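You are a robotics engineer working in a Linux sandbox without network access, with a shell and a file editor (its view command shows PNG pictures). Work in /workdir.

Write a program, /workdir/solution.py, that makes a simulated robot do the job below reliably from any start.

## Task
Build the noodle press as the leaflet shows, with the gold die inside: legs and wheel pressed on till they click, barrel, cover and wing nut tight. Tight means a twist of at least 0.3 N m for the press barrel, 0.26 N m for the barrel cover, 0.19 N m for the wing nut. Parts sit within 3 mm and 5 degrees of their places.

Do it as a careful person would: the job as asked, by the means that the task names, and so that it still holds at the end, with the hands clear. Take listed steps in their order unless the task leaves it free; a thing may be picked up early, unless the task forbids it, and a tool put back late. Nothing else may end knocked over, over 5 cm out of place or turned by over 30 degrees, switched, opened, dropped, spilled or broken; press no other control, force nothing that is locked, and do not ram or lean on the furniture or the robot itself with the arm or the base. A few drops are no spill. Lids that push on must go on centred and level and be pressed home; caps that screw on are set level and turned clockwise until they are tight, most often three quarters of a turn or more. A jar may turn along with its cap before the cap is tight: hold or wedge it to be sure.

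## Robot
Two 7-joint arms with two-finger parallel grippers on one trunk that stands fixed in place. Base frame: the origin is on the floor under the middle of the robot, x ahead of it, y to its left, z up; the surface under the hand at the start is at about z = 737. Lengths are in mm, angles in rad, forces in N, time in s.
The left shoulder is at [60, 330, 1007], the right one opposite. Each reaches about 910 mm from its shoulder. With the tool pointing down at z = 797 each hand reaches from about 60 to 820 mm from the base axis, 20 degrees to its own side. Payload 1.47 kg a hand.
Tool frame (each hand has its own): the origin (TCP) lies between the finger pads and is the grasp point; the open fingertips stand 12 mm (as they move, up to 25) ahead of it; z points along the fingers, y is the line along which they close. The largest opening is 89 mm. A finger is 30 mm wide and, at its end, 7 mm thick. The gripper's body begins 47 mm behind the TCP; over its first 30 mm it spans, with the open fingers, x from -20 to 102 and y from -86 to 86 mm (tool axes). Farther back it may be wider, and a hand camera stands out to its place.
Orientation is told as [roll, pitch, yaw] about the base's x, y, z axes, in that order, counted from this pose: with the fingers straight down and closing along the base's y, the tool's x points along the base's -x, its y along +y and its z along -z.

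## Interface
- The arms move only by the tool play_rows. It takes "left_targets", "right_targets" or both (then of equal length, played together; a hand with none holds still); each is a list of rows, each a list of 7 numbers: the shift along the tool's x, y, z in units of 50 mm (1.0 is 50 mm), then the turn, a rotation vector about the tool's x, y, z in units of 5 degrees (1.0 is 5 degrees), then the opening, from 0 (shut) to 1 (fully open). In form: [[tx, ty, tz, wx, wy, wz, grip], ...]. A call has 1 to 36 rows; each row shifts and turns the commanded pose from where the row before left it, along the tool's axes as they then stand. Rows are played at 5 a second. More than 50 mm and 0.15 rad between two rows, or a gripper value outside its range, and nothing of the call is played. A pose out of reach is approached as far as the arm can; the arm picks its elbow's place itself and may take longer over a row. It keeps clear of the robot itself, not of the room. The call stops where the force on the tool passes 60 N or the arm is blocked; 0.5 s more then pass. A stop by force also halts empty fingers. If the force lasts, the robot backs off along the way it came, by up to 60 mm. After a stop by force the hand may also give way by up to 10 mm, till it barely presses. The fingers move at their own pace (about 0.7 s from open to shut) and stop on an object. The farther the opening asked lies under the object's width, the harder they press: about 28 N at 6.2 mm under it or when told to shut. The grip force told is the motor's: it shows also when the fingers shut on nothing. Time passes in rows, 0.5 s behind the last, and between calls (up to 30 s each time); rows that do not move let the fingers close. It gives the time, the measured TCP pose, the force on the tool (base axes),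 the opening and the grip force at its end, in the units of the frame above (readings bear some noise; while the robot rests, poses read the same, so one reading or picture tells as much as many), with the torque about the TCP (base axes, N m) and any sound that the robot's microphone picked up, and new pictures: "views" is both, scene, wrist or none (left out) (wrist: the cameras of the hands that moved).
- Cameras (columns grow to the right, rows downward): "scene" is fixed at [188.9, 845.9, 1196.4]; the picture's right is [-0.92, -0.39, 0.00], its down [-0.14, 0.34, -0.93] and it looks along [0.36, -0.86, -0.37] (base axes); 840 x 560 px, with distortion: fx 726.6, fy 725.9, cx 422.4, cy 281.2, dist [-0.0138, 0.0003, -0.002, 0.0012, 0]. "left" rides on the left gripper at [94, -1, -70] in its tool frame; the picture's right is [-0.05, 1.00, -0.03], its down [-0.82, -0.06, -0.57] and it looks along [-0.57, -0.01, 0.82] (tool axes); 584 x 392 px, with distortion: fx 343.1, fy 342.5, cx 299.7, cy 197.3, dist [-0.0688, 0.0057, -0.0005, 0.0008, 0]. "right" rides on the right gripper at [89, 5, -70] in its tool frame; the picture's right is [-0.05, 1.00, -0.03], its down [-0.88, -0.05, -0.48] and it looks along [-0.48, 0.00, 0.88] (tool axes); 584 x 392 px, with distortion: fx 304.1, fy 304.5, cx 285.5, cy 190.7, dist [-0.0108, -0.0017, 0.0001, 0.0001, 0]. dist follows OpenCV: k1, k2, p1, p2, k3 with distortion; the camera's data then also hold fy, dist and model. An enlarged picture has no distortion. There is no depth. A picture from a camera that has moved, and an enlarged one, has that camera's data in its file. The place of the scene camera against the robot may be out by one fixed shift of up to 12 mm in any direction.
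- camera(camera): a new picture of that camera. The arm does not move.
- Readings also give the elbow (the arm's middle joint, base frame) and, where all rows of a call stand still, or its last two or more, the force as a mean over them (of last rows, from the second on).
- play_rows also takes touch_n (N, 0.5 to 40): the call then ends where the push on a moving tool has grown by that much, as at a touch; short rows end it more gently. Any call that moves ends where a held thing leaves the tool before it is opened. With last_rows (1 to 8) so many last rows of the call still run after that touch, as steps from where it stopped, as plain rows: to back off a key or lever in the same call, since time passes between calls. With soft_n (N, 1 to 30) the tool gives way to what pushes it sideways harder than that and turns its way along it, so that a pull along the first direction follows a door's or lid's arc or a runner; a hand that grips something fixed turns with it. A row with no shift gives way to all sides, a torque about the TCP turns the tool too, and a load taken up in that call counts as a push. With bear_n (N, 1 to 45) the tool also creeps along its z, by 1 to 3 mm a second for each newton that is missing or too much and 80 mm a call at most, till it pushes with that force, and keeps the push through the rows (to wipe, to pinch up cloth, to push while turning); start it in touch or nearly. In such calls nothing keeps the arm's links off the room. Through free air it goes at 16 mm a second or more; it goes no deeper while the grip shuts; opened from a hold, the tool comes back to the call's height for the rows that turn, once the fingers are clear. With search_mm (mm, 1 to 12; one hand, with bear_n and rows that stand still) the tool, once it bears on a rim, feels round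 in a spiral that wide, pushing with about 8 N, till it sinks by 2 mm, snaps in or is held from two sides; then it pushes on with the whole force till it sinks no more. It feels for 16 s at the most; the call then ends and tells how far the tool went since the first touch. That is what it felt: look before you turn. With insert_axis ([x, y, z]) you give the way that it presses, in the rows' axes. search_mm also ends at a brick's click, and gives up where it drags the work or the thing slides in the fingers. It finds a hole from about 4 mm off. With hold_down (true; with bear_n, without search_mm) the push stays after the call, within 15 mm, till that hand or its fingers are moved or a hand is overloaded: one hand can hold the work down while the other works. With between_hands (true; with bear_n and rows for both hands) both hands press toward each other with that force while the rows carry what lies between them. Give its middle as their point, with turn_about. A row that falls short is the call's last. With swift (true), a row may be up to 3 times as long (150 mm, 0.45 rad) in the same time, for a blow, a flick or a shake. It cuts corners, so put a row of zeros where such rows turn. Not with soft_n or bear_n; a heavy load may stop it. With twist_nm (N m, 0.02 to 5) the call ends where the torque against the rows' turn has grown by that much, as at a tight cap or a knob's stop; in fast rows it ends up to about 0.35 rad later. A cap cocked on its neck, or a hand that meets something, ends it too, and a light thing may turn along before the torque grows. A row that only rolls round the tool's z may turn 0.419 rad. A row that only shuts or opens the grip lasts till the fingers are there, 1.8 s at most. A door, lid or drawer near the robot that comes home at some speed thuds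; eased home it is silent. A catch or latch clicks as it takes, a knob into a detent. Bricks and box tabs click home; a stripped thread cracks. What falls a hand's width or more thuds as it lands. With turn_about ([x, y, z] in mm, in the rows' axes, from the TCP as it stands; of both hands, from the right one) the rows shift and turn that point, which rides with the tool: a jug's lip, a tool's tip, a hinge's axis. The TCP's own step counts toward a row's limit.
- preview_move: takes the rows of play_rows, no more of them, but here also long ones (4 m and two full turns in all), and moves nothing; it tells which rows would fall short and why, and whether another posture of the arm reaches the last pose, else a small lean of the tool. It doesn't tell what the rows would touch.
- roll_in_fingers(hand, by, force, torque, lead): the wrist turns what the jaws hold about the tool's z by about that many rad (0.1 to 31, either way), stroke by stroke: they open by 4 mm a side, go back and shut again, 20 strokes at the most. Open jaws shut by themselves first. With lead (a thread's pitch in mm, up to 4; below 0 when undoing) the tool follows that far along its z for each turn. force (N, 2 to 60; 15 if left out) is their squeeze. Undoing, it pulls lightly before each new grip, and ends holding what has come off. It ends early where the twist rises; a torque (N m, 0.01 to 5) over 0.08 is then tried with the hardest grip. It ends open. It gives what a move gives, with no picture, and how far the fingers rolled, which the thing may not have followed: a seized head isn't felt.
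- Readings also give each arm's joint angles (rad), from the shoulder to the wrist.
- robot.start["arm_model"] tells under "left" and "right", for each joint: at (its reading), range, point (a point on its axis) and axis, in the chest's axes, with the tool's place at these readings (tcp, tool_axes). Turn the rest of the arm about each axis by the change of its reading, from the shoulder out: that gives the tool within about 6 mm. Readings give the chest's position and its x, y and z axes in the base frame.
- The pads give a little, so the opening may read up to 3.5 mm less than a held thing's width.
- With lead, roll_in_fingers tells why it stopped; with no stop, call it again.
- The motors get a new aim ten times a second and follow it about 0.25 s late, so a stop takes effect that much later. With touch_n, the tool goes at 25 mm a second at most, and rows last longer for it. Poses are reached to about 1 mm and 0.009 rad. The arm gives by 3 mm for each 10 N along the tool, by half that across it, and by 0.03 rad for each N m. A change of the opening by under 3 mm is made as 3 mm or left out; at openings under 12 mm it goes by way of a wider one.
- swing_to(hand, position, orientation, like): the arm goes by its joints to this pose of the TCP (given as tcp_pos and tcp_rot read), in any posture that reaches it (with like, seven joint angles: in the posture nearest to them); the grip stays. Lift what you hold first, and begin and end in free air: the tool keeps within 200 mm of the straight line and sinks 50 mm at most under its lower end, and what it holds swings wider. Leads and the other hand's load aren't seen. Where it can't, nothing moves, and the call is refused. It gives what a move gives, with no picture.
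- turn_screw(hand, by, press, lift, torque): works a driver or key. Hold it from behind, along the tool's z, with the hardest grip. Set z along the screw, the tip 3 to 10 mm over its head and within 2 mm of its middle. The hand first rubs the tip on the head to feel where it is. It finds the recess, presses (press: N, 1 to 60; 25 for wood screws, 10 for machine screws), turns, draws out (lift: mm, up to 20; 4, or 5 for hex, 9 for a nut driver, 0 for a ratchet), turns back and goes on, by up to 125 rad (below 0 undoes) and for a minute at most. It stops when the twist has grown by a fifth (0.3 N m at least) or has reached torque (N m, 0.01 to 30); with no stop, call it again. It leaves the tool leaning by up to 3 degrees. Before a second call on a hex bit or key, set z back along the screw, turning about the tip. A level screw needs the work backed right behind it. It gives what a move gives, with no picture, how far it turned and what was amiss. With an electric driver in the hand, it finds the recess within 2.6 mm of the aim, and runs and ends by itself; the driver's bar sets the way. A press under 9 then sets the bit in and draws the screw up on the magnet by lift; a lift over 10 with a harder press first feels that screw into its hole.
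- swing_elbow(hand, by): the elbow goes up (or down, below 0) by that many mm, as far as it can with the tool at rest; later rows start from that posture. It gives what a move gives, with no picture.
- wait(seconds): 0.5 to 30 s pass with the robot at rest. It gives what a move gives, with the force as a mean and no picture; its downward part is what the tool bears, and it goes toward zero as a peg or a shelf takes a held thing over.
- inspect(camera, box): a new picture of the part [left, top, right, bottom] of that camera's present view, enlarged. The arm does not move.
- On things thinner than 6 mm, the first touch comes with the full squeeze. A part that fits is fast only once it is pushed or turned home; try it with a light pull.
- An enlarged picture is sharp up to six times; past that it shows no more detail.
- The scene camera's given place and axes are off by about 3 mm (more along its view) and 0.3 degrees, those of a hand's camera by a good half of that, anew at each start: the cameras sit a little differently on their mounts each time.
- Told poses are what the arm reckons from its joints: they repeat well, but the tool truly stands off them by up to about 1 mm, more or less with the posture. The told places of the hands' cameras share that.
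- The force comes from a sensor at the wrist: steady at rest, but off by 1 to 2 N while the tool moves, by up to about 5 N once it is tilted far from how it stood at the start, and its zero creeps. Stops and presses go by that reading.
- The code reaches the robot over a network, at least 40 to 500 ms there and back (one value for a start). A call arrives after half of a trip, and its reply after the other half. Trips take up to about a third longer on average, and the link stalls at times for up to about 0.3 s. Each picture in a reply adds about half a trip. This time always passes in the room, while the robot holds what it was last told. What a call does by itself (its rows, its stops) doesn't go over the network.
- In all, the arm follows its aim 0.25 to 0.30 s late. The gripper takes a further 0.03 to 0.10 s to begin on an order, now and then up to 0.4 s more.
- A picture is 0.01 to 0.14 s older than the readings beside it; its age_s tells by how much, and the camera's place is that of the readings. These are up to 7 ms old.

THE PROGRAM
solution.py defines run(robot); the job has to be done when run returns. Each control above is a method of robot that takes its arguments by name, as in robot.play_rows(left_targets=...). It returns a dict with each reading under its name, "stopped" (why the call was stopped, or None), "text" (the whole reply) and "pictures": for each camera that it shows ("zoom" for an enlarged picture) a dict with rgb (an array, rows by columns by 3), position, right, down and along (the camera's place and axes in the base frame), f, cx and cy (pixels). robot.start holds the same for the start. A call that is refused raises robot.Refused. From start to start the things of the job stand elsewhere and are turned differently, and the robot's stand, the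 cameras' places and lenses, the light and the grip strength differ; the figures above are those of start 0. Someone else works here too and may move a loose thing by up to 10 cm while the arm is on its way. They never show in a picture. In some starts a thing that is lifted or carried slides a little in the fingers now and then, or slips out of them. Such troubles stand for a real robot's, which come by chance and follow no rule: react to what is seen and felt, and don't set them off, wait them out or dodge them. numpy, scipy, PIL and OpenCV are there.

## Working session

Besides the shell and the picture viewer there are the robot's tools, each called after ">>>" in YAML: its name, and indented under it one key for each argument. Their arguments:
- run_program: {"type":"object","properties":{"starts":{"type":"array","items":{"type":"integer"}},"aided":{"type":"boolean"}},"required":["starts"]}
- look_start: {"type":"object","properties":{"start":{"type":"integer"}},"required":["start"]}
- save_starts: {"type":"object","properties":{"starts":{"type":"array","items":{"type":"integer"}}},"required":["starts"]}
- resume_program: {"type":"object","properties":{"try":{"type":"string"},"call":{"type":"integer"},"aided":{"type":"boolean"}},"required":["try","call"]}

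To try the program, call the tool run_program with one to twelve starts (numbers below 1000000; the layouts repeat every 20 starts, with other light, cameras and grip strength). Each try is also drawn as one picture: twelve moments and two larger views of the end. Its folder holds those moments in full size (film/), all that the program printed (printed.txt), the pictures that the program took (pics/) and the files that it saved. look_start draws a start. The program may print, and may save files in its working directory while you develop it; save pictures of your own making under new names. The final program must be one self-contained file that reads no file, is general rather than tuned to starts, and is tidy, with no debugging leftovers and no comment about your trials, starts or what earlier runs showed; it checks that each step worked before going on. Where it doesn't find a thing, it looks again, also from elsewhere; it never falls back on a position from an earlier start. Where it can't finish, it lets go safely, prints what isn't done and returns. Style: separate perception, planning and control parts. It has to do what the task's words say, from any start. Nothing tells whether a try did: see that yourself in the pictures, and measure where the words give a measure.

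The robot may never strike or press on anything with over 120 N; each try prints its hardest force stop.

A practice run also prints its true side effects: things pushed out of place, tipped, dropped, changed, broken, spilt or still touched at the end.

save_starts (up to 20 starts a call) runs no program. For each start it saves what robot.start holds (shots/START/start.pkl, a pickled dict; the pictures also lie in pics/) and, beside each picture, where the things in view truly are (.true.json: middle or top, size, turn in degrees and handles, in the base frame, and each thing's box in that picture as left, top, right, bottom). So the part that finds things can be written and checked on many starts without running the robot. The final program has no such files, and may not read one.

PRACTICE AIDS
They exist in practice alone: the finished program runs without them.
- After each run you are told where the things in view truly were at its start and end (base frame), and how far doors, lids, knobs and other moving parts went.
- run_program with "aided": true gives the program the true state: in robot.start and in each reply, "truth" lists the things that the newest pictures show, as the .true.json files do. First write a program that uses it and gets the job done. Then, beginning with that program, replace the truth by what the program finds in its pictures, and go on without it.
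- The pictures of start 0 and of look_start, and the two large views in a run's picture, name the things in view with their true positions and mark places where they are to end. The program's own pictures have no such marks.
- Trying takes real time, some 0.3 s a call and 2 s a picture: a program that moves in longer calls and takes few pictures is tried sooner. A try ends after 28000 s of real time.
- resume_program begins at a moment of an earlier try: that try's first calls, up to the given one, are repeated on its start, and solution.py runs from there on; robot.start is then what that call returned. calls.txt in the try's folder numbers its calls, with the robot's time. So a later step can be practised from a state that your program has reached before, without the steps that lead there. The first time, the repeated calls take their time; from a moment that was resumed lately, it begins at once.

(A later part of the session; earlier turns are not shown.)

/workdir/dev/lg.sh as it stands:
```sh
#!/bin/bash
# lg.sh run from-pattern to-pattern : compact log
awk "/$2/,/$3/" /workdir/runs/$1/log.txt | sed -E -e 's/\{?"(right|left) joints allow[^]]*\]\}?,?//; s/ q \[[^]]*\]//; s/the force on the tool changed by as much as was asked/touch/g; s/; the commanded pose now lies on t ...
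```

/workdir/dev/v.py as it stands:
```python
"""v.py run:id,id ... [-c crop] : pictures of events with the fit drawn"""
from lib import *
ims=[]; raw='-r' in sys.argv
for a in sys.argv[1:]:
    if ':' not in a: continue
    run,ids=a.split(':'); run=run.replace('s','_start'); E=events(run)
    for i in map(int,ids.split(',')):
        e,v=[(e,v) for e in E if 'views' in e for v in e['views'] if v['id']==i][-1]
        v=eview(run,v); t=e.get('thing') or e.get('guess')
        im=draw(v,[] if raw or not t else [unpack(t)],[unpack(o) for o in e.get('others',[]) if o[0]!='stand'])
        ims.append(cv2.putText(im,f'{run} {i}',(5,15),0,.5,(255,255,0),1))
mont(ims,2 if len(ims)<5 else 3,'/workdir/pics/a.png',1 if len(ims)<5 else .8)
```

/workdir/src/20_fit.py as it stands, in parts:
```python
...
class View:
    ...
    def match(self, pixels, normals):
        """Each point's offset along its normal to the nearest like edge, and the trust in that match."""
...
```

```bash
cd /workdir; grep '^==' runs/016_start50/log.txt | tail -11; grep '^==' runs/016_start45/log.txt | tail -10; dev/lg.sh 016_start50 '== barrel tighten' '== piston mount' | grep -v '^  \.' | cut -c1-100 | head -50
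```

```text
== gold die mount call 278 clock 442.2 real 620
== sealing ring mount call 314 clock 505.4 real 691
== barrel mount call 337 clock 545.9 real 764
== barrel tighten call 360 clock 584.9 real 815
== piston mount call 1151 clock 1541.0 real 6209
== cover mount call 1175 clock 1584.4 real 6283
== cover tighten call 1201 clock 1630.4 real 6364
== wheel mount call 1284 clock 1777.5 real 7181
== wheel tamp call 1318 clock 1828.9 real 7339
== washer mount call 1338 clock 1855.5 real 7445
== wing nut mount call 1361 clock 1889.5 real 7501
== barrel mount call 340 clock 546.0 real 824
== barrel tighten call 365 clock 589.0 real 886
== piston mount call 424 clock 715.7 real 1433
== cover mount call 450 clock 768.0 real 1498
== cover tighten call 506 clock 846.1 real 1605
== wheel mount call 587 clock 991.4 real 2337
== wheel tamp call 626 clock 1055.5 real 2543
== washer mount call 646 clock 1089.2 real 2669
== wing nut mount call 670 clock 1129.7 real 2731
== wing nut tighten call 720 clock 1237.5 real 2871
== barrel tighten call 360 clock 584.9 real 815
 stroke right cost 3.7 lean 0 x 0 bite 9.0 arc 255
 track 362 barrel 0.80 [688.0 -54.0 877.3] t0.2 err[1.0 -0.0 0.3] T0 moved [1.2 -0.2 0.3]
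 screw False 0.03
 stroke right cost 3.7 lean -0 x -0 bite 9.0 arc 255
 screw False 0.02
 stroke right cost 3.7 lean -0 x -0 bite 9.0 arc 255
 screw False 0.02
 stroke right cost 3.7 lean 0 x 0 bite 9.0 arc 255
 screw False 0.03
 stroke right cost 3.7 lean 0 x 0 bite 9.0 arc 255
 screw False 0.54
 stroke right cost 3.7 lean -0 x -0 bite 9.0 arc 270
 screw False 0.35
 stroke right cost 3.6 lean 0 x 0 bite 9.0 arc 270
 screw False 0.35
 stroke right cost 3.6 lean -0 x -0 bite 9.0 arc 255
 screw False 0.51
 stroke right cost 3.6 lean 0 x 0 bite 9.0 arc 255
 screw False 0.23
 stroke right cost 3.6 lean -0 x -0 bite 9.0 arc 255
 screw False 0.44
 stroke right cost 3.6 lean 0 x 0 bite 9.0 arc 255
 screw False 0.43
 stroke right cost 3.6 lean -0 x -0 bite 6.5 arc 255
 screw False 0.04
 stroke right cost 3.6 lean 0 x 0 bite 5.5 arc 270
 screw True 0.62
 track 1150 plate 0.62 [688.2 -53.4 828.5] t0.0 err[0.2 -0.4 0.5] T0 moved [1.6 0.2 -0.1]
 track 1151 barrel 0.81 [688.1 -53.3 869.4] t0.3 err[0.1 -0.3 0.4] T0 moved [-0.1 0.1 -0.3]
 seated True [-0.1 0.1 -8.0]
== piston mount call 1151 clock 1541.0 real 6209
```

```bash
cd /workdir && cat > dev/tq.sh <<'E'
#!/bin/bash
# tq.sh run from to : z torques
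dev/lg.sh $1 "$2" "$3" | awk '/screw/{print " |"} /^  \./{match($0,/T \[[^]]*\]/); split(substr($0,RSTART+3,RLENGTH-4),a," "); printf "%s%s ",a[3],($0~/twist_nm/)?(($0~/ST|stopped/)?"S":"R"):""}'; echo
E
chmod +x dev/tq.sh; dev/tq.sh 016_start50 '== barrel tighten' '== piston mount' | head -6 | cut -c1-420; dev/tq.sh 016_start50 '== cover tighten' '== wheel mount' | cut -c1-200;  dev/tq.sh 016_start45 '== barrel tighten' '== piston mount' | cut -c1-200; dev/tq.sh 016_start45 '== cover tighten' '== wheel mount' | cut -c1-200;  dev/tq.sh 016_start45 '== wing nut tighten' zzz | cut -c1-200; grep -c crack runs/016*/log.txt
```

```text
-0.01 -0.01 -0.02 -0.01 0.01R 0.01R  |
-0.03 -0.02 -0.02 -0.01 -0.01 0.01R 0.01R  |
-0.01 0.00 -0.01 -0.01 0.01R 0.01R  |
-0.01 -0.01 -0.02 -0.02 0.01R 0.01R  |
-0.05 -0.02 -0.02 -0.03 -0.03 -0.17S 0.11 0.15 0.16 0.17 0.04 -0.22S 0.10 0.22 0.22 0.49 0.50 0.50 0.49 0.42 0.39 0.36 0.30 0.25 0.20 0.06 -0.05S 0.27 0.49 0.42 0.38 0.35 0.29 0.24 0.20 0.07 -0.05S 0.50 0.50 0.50 0.42 0.40 0.37 0.31 0.27 0.21 0.15 0.05 -0.05S 0.51  |
-0.02 -0.02 -0.03 -0.02 -0.10S 0.40 0.44 0.39 0.35 0.26 0.25 0.21 0.10 0.03 -0.06S 0.47 0.50 0.50 0.44 0.41 0.38 0.33 0.26 0.23 0.16 0.05 -0.04S 0.37 0.51 0.43 0.41 0.37 0.33 0.28 0.24 0.16 0.05 -0.07S 0.28 0.51 0.42 0.39 0.37 0.32 0.27 0.21 0.12 0.04 -0.06S 0.34 0.48 0.49 0.40 0.36 0.33 0.28 0.24 0.18 0.05 0.00S 0.35 0.49 0.42 0.41 0.37 0.32 0.26 0.22 0.15 0.04 -0.09S 0.33 0.49 0.44 0.38 0.36 0.33 0.27 0.23 0.19 0.0
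-0.03 -0.03 -0.04 -0.03 -0.01R 0.00R  |
-0.03 -0.03 -0.03 -0.04 -0.03 0.00R -0.01R  |
-0.03 -0.02 -0.03 -0.03 0.00R 0.00R  |
-0.03 -0.03 -0.04 -0.04 -0.03 -0.01R 0.00R  |
-0.03 -0.03 -0.04 -0.04 -0.16S 0.12 0.12 0.15 0.18 0.19 0.03 -0.24S 0.11 0.20 0.21 0.25 0.25 0.26 0.26 0.26 0.60  |
-0.04 -0.03 -0.12 -0.16 -0.20 -0.30 -0.30 -0.30 0.10 0.15 0.21 0.22 0.22 0.64 0.63 0.62 0.51 0.46 0.40 0.37 0.34 0.29 0.24 0.19 0.17 0.05 0.04 0.05 0.41 0.62 -0.04 -0.04 
0.00 0.00 0.00 0.00 0.00 0.00 0.03R 0.04R  |
-0.03 0.00 0.00 0.00 0.00 0.04R 0.04R  |
0.00 0.00 0.00 0.01 0.04R 0.04R  |
0.00 0.00 0.00 0.00 0.00 0.04R 0.03R  |
-0.01 0.00 0.00 0.00 0.01 -0.15S 0.18 0.20 0.25 0.24 0.30 0.33 0.35 0.34 0.34 0.73  |
0.71 0.00 0.01 -0.14 -0.26 -0.32 -0.34 -0.34 -0.31 0.13 0.00 0.00 
0.00 0.01 0.01 0.00 0.00 0.02R 0.02R  |
0.00 0.01 0.01 -0.02 0.03R 0.04R  |
-0.01 0.01 0.00 0.00 0.00 0.04R 0.04R  |
0.00 0.00 0.01 0.01 0.03R 0.03R  |
0.01 0.01 0.01 0.00 -0.14S 0.16 0.19 0.20 0.22 0.24 0.26 0.28 0.27 0.28 0.34 0.35 0.34 0.33 0.67  |
0.01 0.02 -0.18 -0.25 -0.25 -0.25 -0.25 -0.26 0.22 0.20 0.29 0.27 0.27 0.28 0.74 1.27 1.27 1.11 1.07 1.04 1.01 0.91 0.90 0.88 0.82 0.64 0.67 0.65 0.73 1.21 0.02 0.01 
0.02 0.02 -0.05 0.00 0.00 -0.03 0.02 0.02 0.03 0.02 0.04R  |
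0.04 0.02 0.03 0.03 0.02 0.04R  |
0.02 0.02 0.02 0.01 0.05R  |
0.02 0.02 0.01 0.02 0.02 0.05R  |
0.02 0.02 0.02 0.02 0.04R  |
0.02 0.02 0.02 0.01 0.05R  |
0.02 0.02 0.03 0.01 0.04R  |
0.02 0.02 0.03 0.02 0.05R  |
0.02 0.02 0.02 0.02 0.05R  |
0.03 0.02 0.03 0.03 0.04R  |
0.02 0.02 0.02 0.02 0.04R  |
0.02 0.02 0.02 0.02 0.02 0.05R  |
0.02 0.02 0.03 0.02 0.05R  |
0.02 0.02 0.02 0.03 -0.10S 0.16 0.18 0.19 0.20 0.21 0.22 0.23 0.23 0.22 0.24 0.23 0.24 0.42  |
0.02 0.02 -0.20 -0.19 -0.19 -0.19 -0.19 -0.17 0.13 0.02 0.02 -0.01 -0.02 0.02 0.01 
runs/016_start40/log.txt:0
runs/016_start45/log.txt:0
runs/016_start50/log.txt:0
```

```bash
cd /workdir && dev/lg.sh 016_start45 '== cover mount' '== cover tighten' | grep -v '^  \.' | cut -c1-200 | head -9;  dev/lg.sh 016_start45 '== wing nut mount' zzz | grep -v '^  \.\|screw\|stroke' | cut -c1-150; dev/lg.sh 016_start50 '== gold die' '== sealing' | head -24 | cut -c1-200 | tail -17
```

```text
== cover mount call 450 clock 768.0 real 1498
 recognise [452, 454] cover 0.84 [737.2 -311.5 757.3] t0.6 err[1.2 0.5 1.3] T0 guess [737.2 -311.8 756.8] [ 0.04 -0.78 -0.08]
 plan right cost 6.2 lean 16 x 0 bite 0.7 arc 0
 track 456 cover 0.04 [735.2 -311.3 758.7] t0.6 err[11.2 -69.3 2.7] T0 moved [-2.0 0.2 0.5]
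!! SETBACK it is no longer where it was
 recognise [458, 460] None guess [737.2 -311.5 758.2] None
 seated True [0.3 0.0 -0.1]
 identify base [658.6 39.9 758.8] 1.1682 [('cover', 0.69)] doubt []
 recognise [482, 484] cover 0.80 [723.0 -231.2 757.0] t0.4 err[0.0 0.8 1.0] T0 guess [723.7 -231.4 756.7] [ 0.03 -0.74 -0.09]
== wing nut mount call 670 clock 1129.7 real 2731
 recognise [672, 674] wing nut 0.80 [462.8 -16.8 742.0] t89.3 err[0.8 0.2 1.0] T90 guess [463.1 -16.5 739.8] [ 0.3  -0.86 -0.51]
 plan NONE
 relay left cost 17.4 lean 89 x 2 bite -1.4 arc 0 w 15.7
 track 677 nut 0.85 [461.3 -16.0 739.5] t89.8 err[-0.7 1.0 -1.5] T90 moved [-1.5 0.8 -3.6]
!! SETBACK something is in the fingers' way
 recognise [683, 685] wing nut 0.83 [462.3 -16.7 740.8] t90.1 err[0.3 0.3 -0.2] T90 guess [461.3 -16.0 739.5] [ 0.29 -0.86 -0.48]
 plan NONE
 relay left cost 17.7 lean -180 x 0 bite -1.5 arc 0 w 20.0
 track 688 nut 0.84 [461.3 -16.3 740.1] t90.2 err[-0.7 0.7 -0.9] T90 moved [-0.9 0.3 -2.9]
 recognise [698, 700] wing nut 0.77 [519.8 7.8 751.5] t90.4 err[-0.2 0.8 0.5] T90 guess [518.5 9.1 749.9] [ 0.12 -0.53 -0.28]
 plan left cost 13.2 lean 90 x 0 bite 6.9 arc 0
 track 702 nut 0.85 [519.6 8.1 750.6] t90.6 err[-0.4 1.1 -0.4] T90 moved [-0.2 0.3 -2.3]
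 track 709 nut 0.82 [658.4 39.6 1015.3] t0.9 err[0.4 0.6 -0.7] T1 moved [0.5 0.2 -0.2]
 track 710 wheel 0.80 [659.1 39.7 942.3] t0.1 err[0.1 -0.3 0.3] T0 moved [0.8 0.4 -0.4]
 insert to [646.7 26.8 978.4]
 inserted True off [-0.5 0.3 2.1]
 track 719 wheel 0.85 [657.9 40.1 942.2] t0.1 err[0.9 0.1 0.2] T0 moved [-1.1 0.4 -0.1]
 track 720 nut 0.83 [658.3 40.5 974.2] t1.1 err[1.3 0.5 -0.8] T0 moved [0.4 0.3 2.0]
 seated True [0.4 0.3 2.0]
== wing nut tighten call 720 clock 1237.5 real 2871
 track 724 wheel 0.74 [657.6 40.4 943.3] t0.2 err[0.6 0.4 1.3] T0 moved [-0.3 0.3 1.1]
 track 729 nut 0.82 [657.9 40.3 975.6] t0.5 err[0.9 0.3 0.6] T0 moved [-0.4 -0.2 1.4]
 track 828 wheel 0.83 [658.7 39.6 942.3] t0.2 err[-0.3 0.6 0.3] T0 moved [1.1 -0.7 -1.1]
 track 829 nut 0.77 [658.3 39.3 966.6] t1.0 err[-0.7 0.3 0.6] T0 moved [-0.4 -0.3 0.6]
 seated True [-0.4 -0.3 -5.7]
  . 285 462.2 r 12 [561.9 -282.4 836.4] [0.000 -0.003 -2.845] F [-0.1 -0.1 0.0] T [0.01 -0.03 -0.02] w 54.7 0.1 
 track 286 gold die 0.94 [562.1 -281.7 759.3] t0.2 err[0.1 0.3 0.3] T0 moved [0.2 0.2 -0.4]
  . 287 463.5 r 2 [563.1 -281.4 826.6] [0.000 -0.003 -2.845] F [-0.5 -0.1 -0.2] T [0.02 -0.08 -0.01] w 54.7 0.0 
  . 288 466.0 r 9 touch_n=6 [561.8 -281.6 782.2] [-0.007 0.000 -2.845] F [-0.3 -0.2 -0.1] T [0.03 -0.06 -0.01] w 54.7 0.1 
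  . 289 467.6 r 1 [561.7 -281.4 782.2] [-0.007 0.000 -2.845] F [-0.4 0.0 -0.3] T [-0.01 -0.07 -0.01] w 44.8 27.6 
  . 290 469.2 r 4 [562.1 -281.5 803.9] [-0.007 0.002 -2.845] F [-0.2 0.1 -0.1] T [-0.02 -0.05 -0.02] w 0.0 17.5 {'stopped': 'stopped in row 4 : the held thing left the tool; the commanded pose is now 
!! SETBACK it slipped out of the fingers
  . 291 470.4 r 1 [562.0 -281.5 803.8] [-0.007 0.002 -2.845] F [-0.4 0.3 0.1] T [-0.04 -0.07 -0.01] w 10.8 0.1 
  . 292 472.4 r 7 [562.5 -281.4 868.9] [-0.007 0.002 -2.845] F [-0.4 -0.1 -0.1] T [0.01 -0.08 -0.01] w 10.8 0.0 
  . 293 473.8 r 3 [572.3 -284.9 859.5] [-0.002 -0.004 -2.881] F [-0.8 -0.1 -0.1] T [0.02 -0.13 -0.01] w 88.7 0.2 
  . 295 477.5 r 14 [559.4 -290.9 859.3] [-0.003 0.000 1.833] F [-0.8 -0.3 -0.2] T [0.04 -0.14 -0.01] w 88.7 0.1 
 recognise [294, 296] gold die 0.95 [561.9 -281.5 759.7] t0.1 err[-0.1 -0.5 0.7] T0 guess [562.4 -281.2 752.5] [ 0.03 -0.79 -0.14]
 plan right cost 6.1 lean -0 x -0 bite 0.5 arc 0
  . 297 483.5 r 8 [562.1 -281.3 838.3] [-0.002 0.000 2.587] F [-0.6 -0.3 0.1] T [0.04 -0.10 -0.01] w 54.7 0.0 
 track 298 gold die 0.93 [561.9 -281.3 759.4] t0.2 err[-0.1 -0.3 0.4] T0 moved [-0.0 0.2 -0.3]
  . 299 484.9 r 2 [561.9 -281.5 827.0] [-0.002 0.000 2.587] F [-0.2 0.2 0.0] T [-0.03 -0.06 -0.01] w 54.7 0.0 
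  . 300 487.4 r 9 touch_n=6 [561.7 -281.3 781.7] [-0.002 0.000 2.587] F [-0.2 -0.5 0.2] T [0.07 -0.04 -0.01] w 54.7 0.1 
```

```bash
cd /workdir && export OMP_NUM_THREADS=1 OPENBLAS_NUM_THREADS=1; dev/lg.sh 016_start50 '== wing nut' zzz | cut -c1-190 | head -16;  dev/lg.sh 016_start50 '== wing nut' zzz | grep -v '^  \.' | cut -c1-250 | sed -n 6,16p; dev/lg.sh 016_start40 '== bowl' '== leg 1' | cut -c1-190 | sed -n 5,15p; dev/lg.sh 016_start40 '== barrel' zzz | grep -v '^  \.' | cut -c1-190 | head -18;  dev/lg.sh 016_start40 '== barrel' zzz | grep -B5 'slipped' | cut -c1-190
```

```text
== wing nut mount call 1361 clock 1889.5 real 7501
  . 1362 1893.2 r 12 [524.9 -43.4 854.3] [0.002 0.005 -1.838] F [-0.9 -0.9 0.6] T [0.17 -0.15 -0.04] w 88.7 0.1 
  . 1364 1897.3 r 14 [511.8 -42.1 855.7] [-0.002 0.000 -0.258] F [-1.3 -0.4 0.6] T [0.11 -0.20 -0.04] w 88.7 0.0 
 recognise [1363, 1365] wing nut 0.81 [518.2 -50.2 751.4] t89.5 err[0.2 -0.2 -1.6] T90 guess [517.4 -49.1 752.1] [ 0.08 -0.79 -0.55]
 plan left cost 14.8 lean 90 x -0 bite 6.8 arc 0
  . 1366 1905.1 r 21 [310.4 -430.3 1087.0] [-0.005 0.002 3.136] F [-0.8 -1.0 0.3] T [0.19 -0.14 -0.03] w 88.7 0.1 
  . 1367 1910.1 l 21 [521.8 -50.1 827.1] [0.000 0.009 -3.017] F [0.4 -0.4 -0.5] T [0.05 0.07 0.01] w 46.7 0.1 
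 track 1368 nut 0.82 [517.7 -50.2 753.1] t89.6 err[-0.3 -0.2 0.1] T90 moved [-0.5 -0.0 -1.3]
  . 1369 1912.2 l 2 [521.5 -49.5 818.9] [0.002 0.009 -3.017] F [0.4 -0.4 -0.4] T [0.06 0.07 0.01] w 46.7 0.1 
  . 1370 1914.9 l 10 touch_n=6 [521.8 -49.5 773.8] [0.002 0.009 -3.017] F [0.6 -0.4 -0.4] T [0.05 0.09 0.01] w 46.7 0.0 
  . 1371 1917.2 l 8 touch_n=2 [522.2 -49.5 768.7] [0.000 0.007 -3.017] F [0.4 -0.5 -0.2] T [0.06 0.07 0.02] w 46.7 0.3 ST 8 : touch",  }
  . 1372 1918.4 l 1 [522.8 -49.7 770.4] [0.000 0.009 -3.017] F [0.4 0.7 3.0] T [0.09 0.13 -0.02] w 14.8 28.1 
  . 1373 1919.7 l 1 [521.7 -49.3 768.8] [0.000 0.007 -3.019] F [-0.1 -0.8 0.2] T [0.11 0.10 0.02] w 46.7 0.5 
  . 1374 1921.8 l 7 [520.9 -49.7 833.9] [0.000 0.009 -3.017] F [0.4 -0.5 -0.4] T [0.06 0.07 0.01] w 46.7 0.2 
!! SETBACK the fingers missed it
  . 1375 1926.3 l 19 [308.5 429.9 1086.5] [-0.002 0.005 -3.138] F [0.6 -0.5 -0.7] T [0.06 0.09 0.01] w 46.7 0.0 
 recognise [1377, 1379] None guess [517.7 -50.2 753.1] None
 seated True [0.6 0.8 -0.3]
 identify base [687.6 -54.2 760.3] 1.1758 [] doubt [('wing nut', 0.47, '[770 -19 828]'), ('wing nut', 0.44, '[752 -35 847]'), ('wing nut', 0.35, '[491 -54 745]'), ('wing nut', 0.34, '[490 -54 745]')]
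 recognise [1401, 1403] None guess [770.4 -18.9 828.1] None
 recognise [1405, 1407] None guess [751.9 -34.6 846.7] None
 recognise [1409, 1411] None guess [490.6 -54.4 745.5] None
 seated True [0.6 0.8 -0.3]
 identify base [687.6 -54.2 760.3] 1.1758 [] doubt []
!! SETBACK it is nowhere to be seen
 seated True [0.6 0.8 -0.3]
 identify base [687.6 -54.2 760.3] 1.1758 [] doubt [('wing nut', 0.5, '[464 -435 749]')]
 plan left cost 0.6 lean 0 x 0 bite 9.0 arc 0
  . 129 191.2 l 12 [678.5 380.7 840.1] [0.005 -0.004 -2.939] F [-0.5 0.5 0.1] T [-0.08 -0.07 0.00] w 82.2 0.2 
 track 130 bowl 0.79 [678.8 380.9 764.9] t0.2 err[0.8 0.9 0.9] T0 moved [0.0 0.6 -0.2]
  . 131 192.3 l 2 [679.2 380.6 829.6] [-0.002 0.002 -2.939] F [-0.3 0.6 0.1] T [-0.09 -0.06 0.00] w 82.2 0.0 
  . 132 194.8 l 9 touch_n=6 [678.8 381.9 784.7] [0.003 -0.002 -2.939] F [-0.4 0.5 -0.1] T [-0.08 -0.06 0.00] w 82.2 0.0 
  . 133 196.2 l 1 [679.2 381.0 784.7] [0.003 -0.003 -2.939] F [-0.3 0.3 0.0] T [-0.05 -0.05 0.00] w 0.0 21.1 
  . 134 197.6 l 1 [679.2 381.1 784.8] [0.003 -0.003 -2.939] F [-0.3 0.4 -0.1] T [-0.06 -0.05 0.00] w 82.9 0.0 
  . 135 199.6 l 7 [678.8 380.9 849.3] [0.005 -0.003 -2.939] F [-0.4 0.5 -0.1] T [-0.08 -0.06 -0.01] w 82.9 0.1 
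!! SETBACK the fingers missed it
  . 136 201.0 l 4 [701.9 384.7 890.4] [0.000 0.005 -2.883] F [-0.2 0.4 -0.1] T [-0.06 -0.02 -0.01] w 88.9 0.0 
  . 138 204.6 l 14 [683.2 357.2 890.1] [0.003 0.000 1.838] F [-0.4 0.5 0.0] T [-0.07 -0.05 0.00] w 88.9 0.1 
== barrel mount call 394 clock 558.0 real 775
 recognise [397, 399] barrel 0.65 [420.1 -23.9 771.9] t105.8 err[0.1 0.1 -0.1] T106 guess [423.7 -24.3 773.1] [-0.05  0.1   0.25]
 plan right cost 10.0 lean 70 x -12 bite 6.7 arc 0
 track 401 barrel 0.77 [421.1 -24.3 771.9] t105.7 err[1.1 -0.3 -0.1] T106 moved [0.9 -0.4 -1.0]
 track 407 barrel 0.87 [602.9 20.2 920.7] t0.4 err[-0.1 0.2 -0.3] T0 moved [-0.3 0.3 -0.3]
 track 408 plate 0.00 [602.9 20.9 827.4] t0.0 err[0.9 0.9 0.4] T0 moved [0.0 0.0 0.0]
!! SETBACK the collar plate is not where it was
 recognise [414, 416] barrel 0.61 [419.3 -26.2 771.9] t106.1 err[0.3 -0.2 -0.1] T106 guess [421.5 -23.1 771.8] [-0.05  0.15  0.13]
 plan right cost 10.0 lean 70 x -12 bite 6.7 arc 0
 track 418 barrel 0.76 [419.7 -26.3 771.9] t105.7 err[0.7 -0.3 -0.1] T106 moved [0.4 -0.1 -1.2]
 track 424 barrel 0.86 [602.8 22.7 921.1] t0.9 err[-0.2 0.7 0.1] T1 moved [-0.2 0.6 -0.2]
 track 425 plate 0.00 [602.9 20.9 827.4] t0.0 err[0.9 0.9 0.4] T0 moved [0.0 0.0 0.0]
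!! SETBACK the collar plate is not where it was
 recognise [431, 433] barrel 0.59 [419.1 -25.5 771.8] t106.1 err[0.1 0.5 -0.2] T106 guess [420.3 -26.2 774.1] [-0.05  0.15  0.12]
 plan right cost 10.0 lean 80 x -13 bite 5.6 arc 0
 track 435 barrel 0.80 [419.4 -25.9 771.7] t105.7 err[0.4 0.1 -0.3] T106 moved [0.2 -0.4 -1.4]
!! SETBACK it slipped out of the fingers
 recognise [444, 446] None guess [420.3 -25.9 772.8] None
  . 436 653.0 r 2 [382.1 13.6 815.1] [-0.281 -0.445 -0.487] F [-0.5 0.2 0.3] T [0.00 -0.05 0.03] w 58.8 0.1 
  . 437 655.4 r 9 touch_n=6 [392.7 -5.8 777.7] [-0.281 -0.454 -0.478] F [-0.3 0.3 0.8] T [0.03 -0.02 0.03] w 58.8 0.1 
  . 438 656.9 r 1 [393.6 -6.0 777.6] [-0.281 -0.455 -0.477] F [-0.3 0.3 0.7] T [0.01 -0.05 0.04] w 48.3 27.6 
  . 439 659.1 r 4 [393.2 -2.4 806.6] [-0.279 -0.458 -0.483] F [-2.0 -0.1 12.0] T [0.01 0.09 -0.03] w 33.2 25.2 
  . 440 660.3 r 32 [394.6 -5.9 840.1] [-0.274 -0.455 -0.494] F [0.1 0.1 1.0] T [0.05 0.04 0.00] w 0.0 22.9 {'stopped': 'stopped in row 3 : the held thing left the tool; the commanded pose is
!! SETBACK it slipped out of the fingers
```

```bash
cd /workdir && export OMP_NUM_THREADS=1 OPENBLAS_NUM_THREADS=1; dev/lg.sh 016_start40 '== bowl' '== leg 1' | grep -v '^  \.' | cut -c1-190 | sed -n 5,10p; python dev/v.py 016s40:407,408,435 016s50:1368,1409,1411
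```

```text
!! SETBACK the fingers missed it
 recognise [137, 139] None guess [678.8 380.9 764.9] None
 identify base [602.8 21.3 760.2] 1.1432 [('bowl', 0.7)] doubt []
 recognise [161, 163] bowl 0.76 [633.3 333.2 765.3] t0.2 err[1.3 0.2 1.3] T0 guess [633.6 331.9 765.5] [-0.16  0.41  0.03]
 plan left cost 0.8 lean -0 x -0 bite 9.0 arc 0
 track 165 bowl 0.80 [633.0 334.0 765.0] t0.2 err[1.0 1.0 1.0] T0 moved [-0.2 0.8 -0.3]
```

View /workdir/pics/a.png

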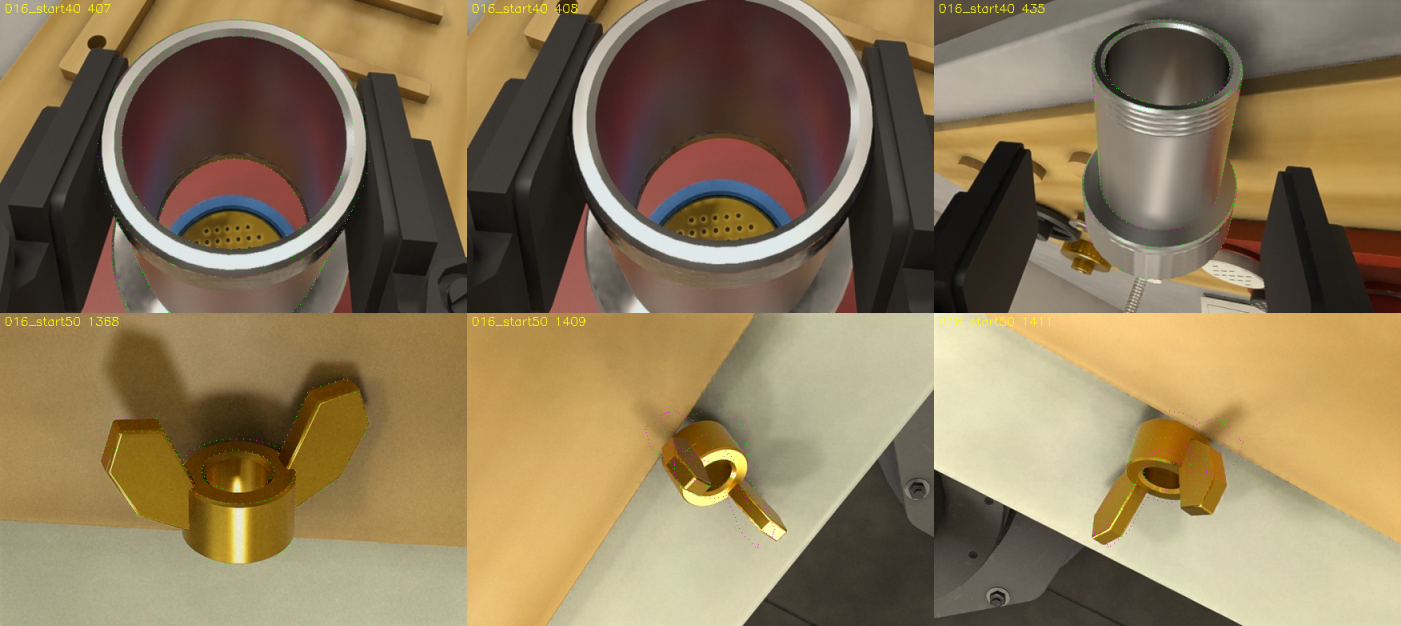

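```bash
cd /workdir && for r in 015_start27 015_start29 015_start22 016_start45; do echo $r; dev/lg.sh $r '== wing nut mount' '== wing nut tighten' | grep -A2 ' plan \| relay \|touch_n=6' | grep -v 'track\|--' | awk '/ plan | relay /{print;next} /touch_n=6/{f=3} f>0{print;f--}' | cut -c1-135; done
```

```text
015_start27
 plan left cost 20.7 lean -70 x -8 bite 3.5 arc 0
  . 566 1001.3 l 10 touch_n=6 [387.0 29.6 778.8] [-0.107 0.365 -3.021] F [-1.5 -0.3 2.9] T [-0.09 0.11 -0.04] w 46.4 0.1 
  . 567 1003.0 l 1 [387.5 28.6 783.0] [-0.091 0.368 -3.009] F [-2.3 1.2 12.2] T [-0.17 0.03 -0.03] w 23.9 27.9 
  . 568 1004.5 l 1 [387.4 29.0 782.9] [-0.091 0.368 -3.009] F [0.2 0.1 0.4] T [0.00 0.05 -0.01] w 46.4 0.0 
 plan right cost 11.6 lean 90 x 0 bite 5.5 arc 0
  . 578 1031.5 r 10 touch_n=6 [393.0 26.8 775.9] [-0.037 -0.014 0.286] F [-0.3 1.0 0.4] T [-0.14 -0.06 -0.01] w 46.4 0.1 
  . 579 1032.7 r 1 [393.0 28.1 781.0] [-0.042 -0.015 0.285] F [-3.0 0.1 10.5] T [-0.34 -0.09 -0.06] w 23.9 27.5 
  . 580 1034.4 r 1 [392.9 27.9 780.9] [-0.042 -0.015 0.285] F [-0.6 1.0 0.2] T [-0.14 -0.09 -0.02] w 46.4 0.0 
 plan NONE
015_start29
 plan right cost 20.4 lean 70 x 8 bite 3.5 arc 0
  . 553 946.0 r 10 touch_n=6 [395.8 -265.8 771.4] [-0.113 -0.358 2.747] F [0.6 0.1 1.0] T [-0.01 0.05 0.02] w 47.2 0.0 
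  . 554 947.6 r 1 [395.8 -265.6 772.5] [-0.119 -0.365 2.745] F [-0.9 -0.3 4.8] T [0.11 0.13 0.00] w 14.7 27.6 
  . 555 949.3 r 1 [395.4 -265.7 772.4] [-0.119 -0.367 2.746] F [-0.1 -0.4 -0.6] T [0.08 0.05 -0.01] w 46.7 0.1 
 plan left cost 11.0 lean 90 x 0 bite 5.5 arc 0
  . 565 972.0 l 9 touch_n=6 [382.2 -267.8 767.4] [-0.079 0.000 1.691] F [0.2 -0.2 1.2] T [0.06 0.03 0.01] w 47.2 0.1 
  . 566 974.0 l 1 [381.8 -268.2 768.0] [-0.079 0.002 1.689] F [0.5 -1.2 3.1] T [0.07 -0.02 -0.01] w 37.6 28.0 
  . 567 975.5 l 4 [381.3 -267.7 789.6] [-0.077 0.002 1.689] F [-0.1 -0.3 0.3] T [0.07 0.00 0.00] w 37.6 28.1 
015_start22
 plan left cost 18.1 lean 90 x -8 bite 5.5 arc 0
  . 558 1034.3 l 9 touch_n=6 [445.3 -256.2 783.7] [-0.094 0.007 1.829] F [-0.2 0.0 0.2] T [0.08 0.00 -0.02] w 46.5 0.6 
  . 559 1035.7 l 1 [445.3 -257.1 784.6] [-0.093 0.009 1.838] F [-1.2 -1.7 1.5] T [0.04 -0.02 0.01] w 36.8 27.7 
  . 560 1037.4 l 4 [445.0 -256.8 805.9] [-0.093 0.007 1.836] F [-0.2 -0.5 -1.0] T [0.05 -0.04 -0.02] w 36.8 28.1 
016_start45
 plan NONE
 relay left cost 17.4 lean 89 x 2 bite -1.4 arc 0 w 15.7
  . 679 1152.2 l 10 touch_n=6 [463.4 -12.2 769.0] [-0.002 0.003 2.576] F [1.6 0.0 1.1] T [-0.02 0.22 0.02] w 25.5 0.0 ST 10 : touch",  
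  . 680 1153.9 l 5 [463.8 -12.4 820.9] [0.007 -0.005 2.576] F [1.4 -0.2 0.4] T [0.02 0.22 0.01] w 25.5 0.1 
!! SETBACK something is in the fingers' way
 plan NONE
 relay left cost 17.7 lean -180 x 0 bite -1.5 arc 0 w 20.0
  . 690 1181.4 l 10 touch_n=6 [461.7 -16.6 768.6] [-0.002 0.002 3.100] F [1.3 0.1 3.9] T [0.04 0.21 0.03] w 29.7 0.4 
  . 691 1182.5 l 1 [461.5 -15.4 768.9] [-0.004 0.005 3.101] F [0.2 2.7 5.9] T [0.02 0.20 0.04] w 18.9 27.5 
  . 692 1184.0 l 4 [461.7 -15.7 788.6] [-0.002 0.002 3.101] F [1.6 0.0 0.3] T [-0.01 0.23 0.02] w 18.9 28.2 
 plan left cost 13.2 lean 90 x 0 bite 6.9 arc 0
  . 704 1213.3 l 9 touch_n=6 [520.4 2.9 771.0] [0.000 -0.007 1.679] F [1.7 0.0 0.3] T [-0.02 0.25 0.02] w 46.5 0.0 
  . 705 1215.2 l 8 touch_n=2 [520.5 3.0 766.9] [0.000 -0.007 1.679] F [1.7 0.2 0.8] T [-0.05 0.25 0.03] w 46.5 0.0 ST 6 : touch",  }
  . 706 1216.7 l 1 [520.1 2.3 768.1] [0.002 -0.005 1.677] F [0.3 -0.2 2.8] T [-0.06 0.32 0.03] w 36.0 27.1 
```

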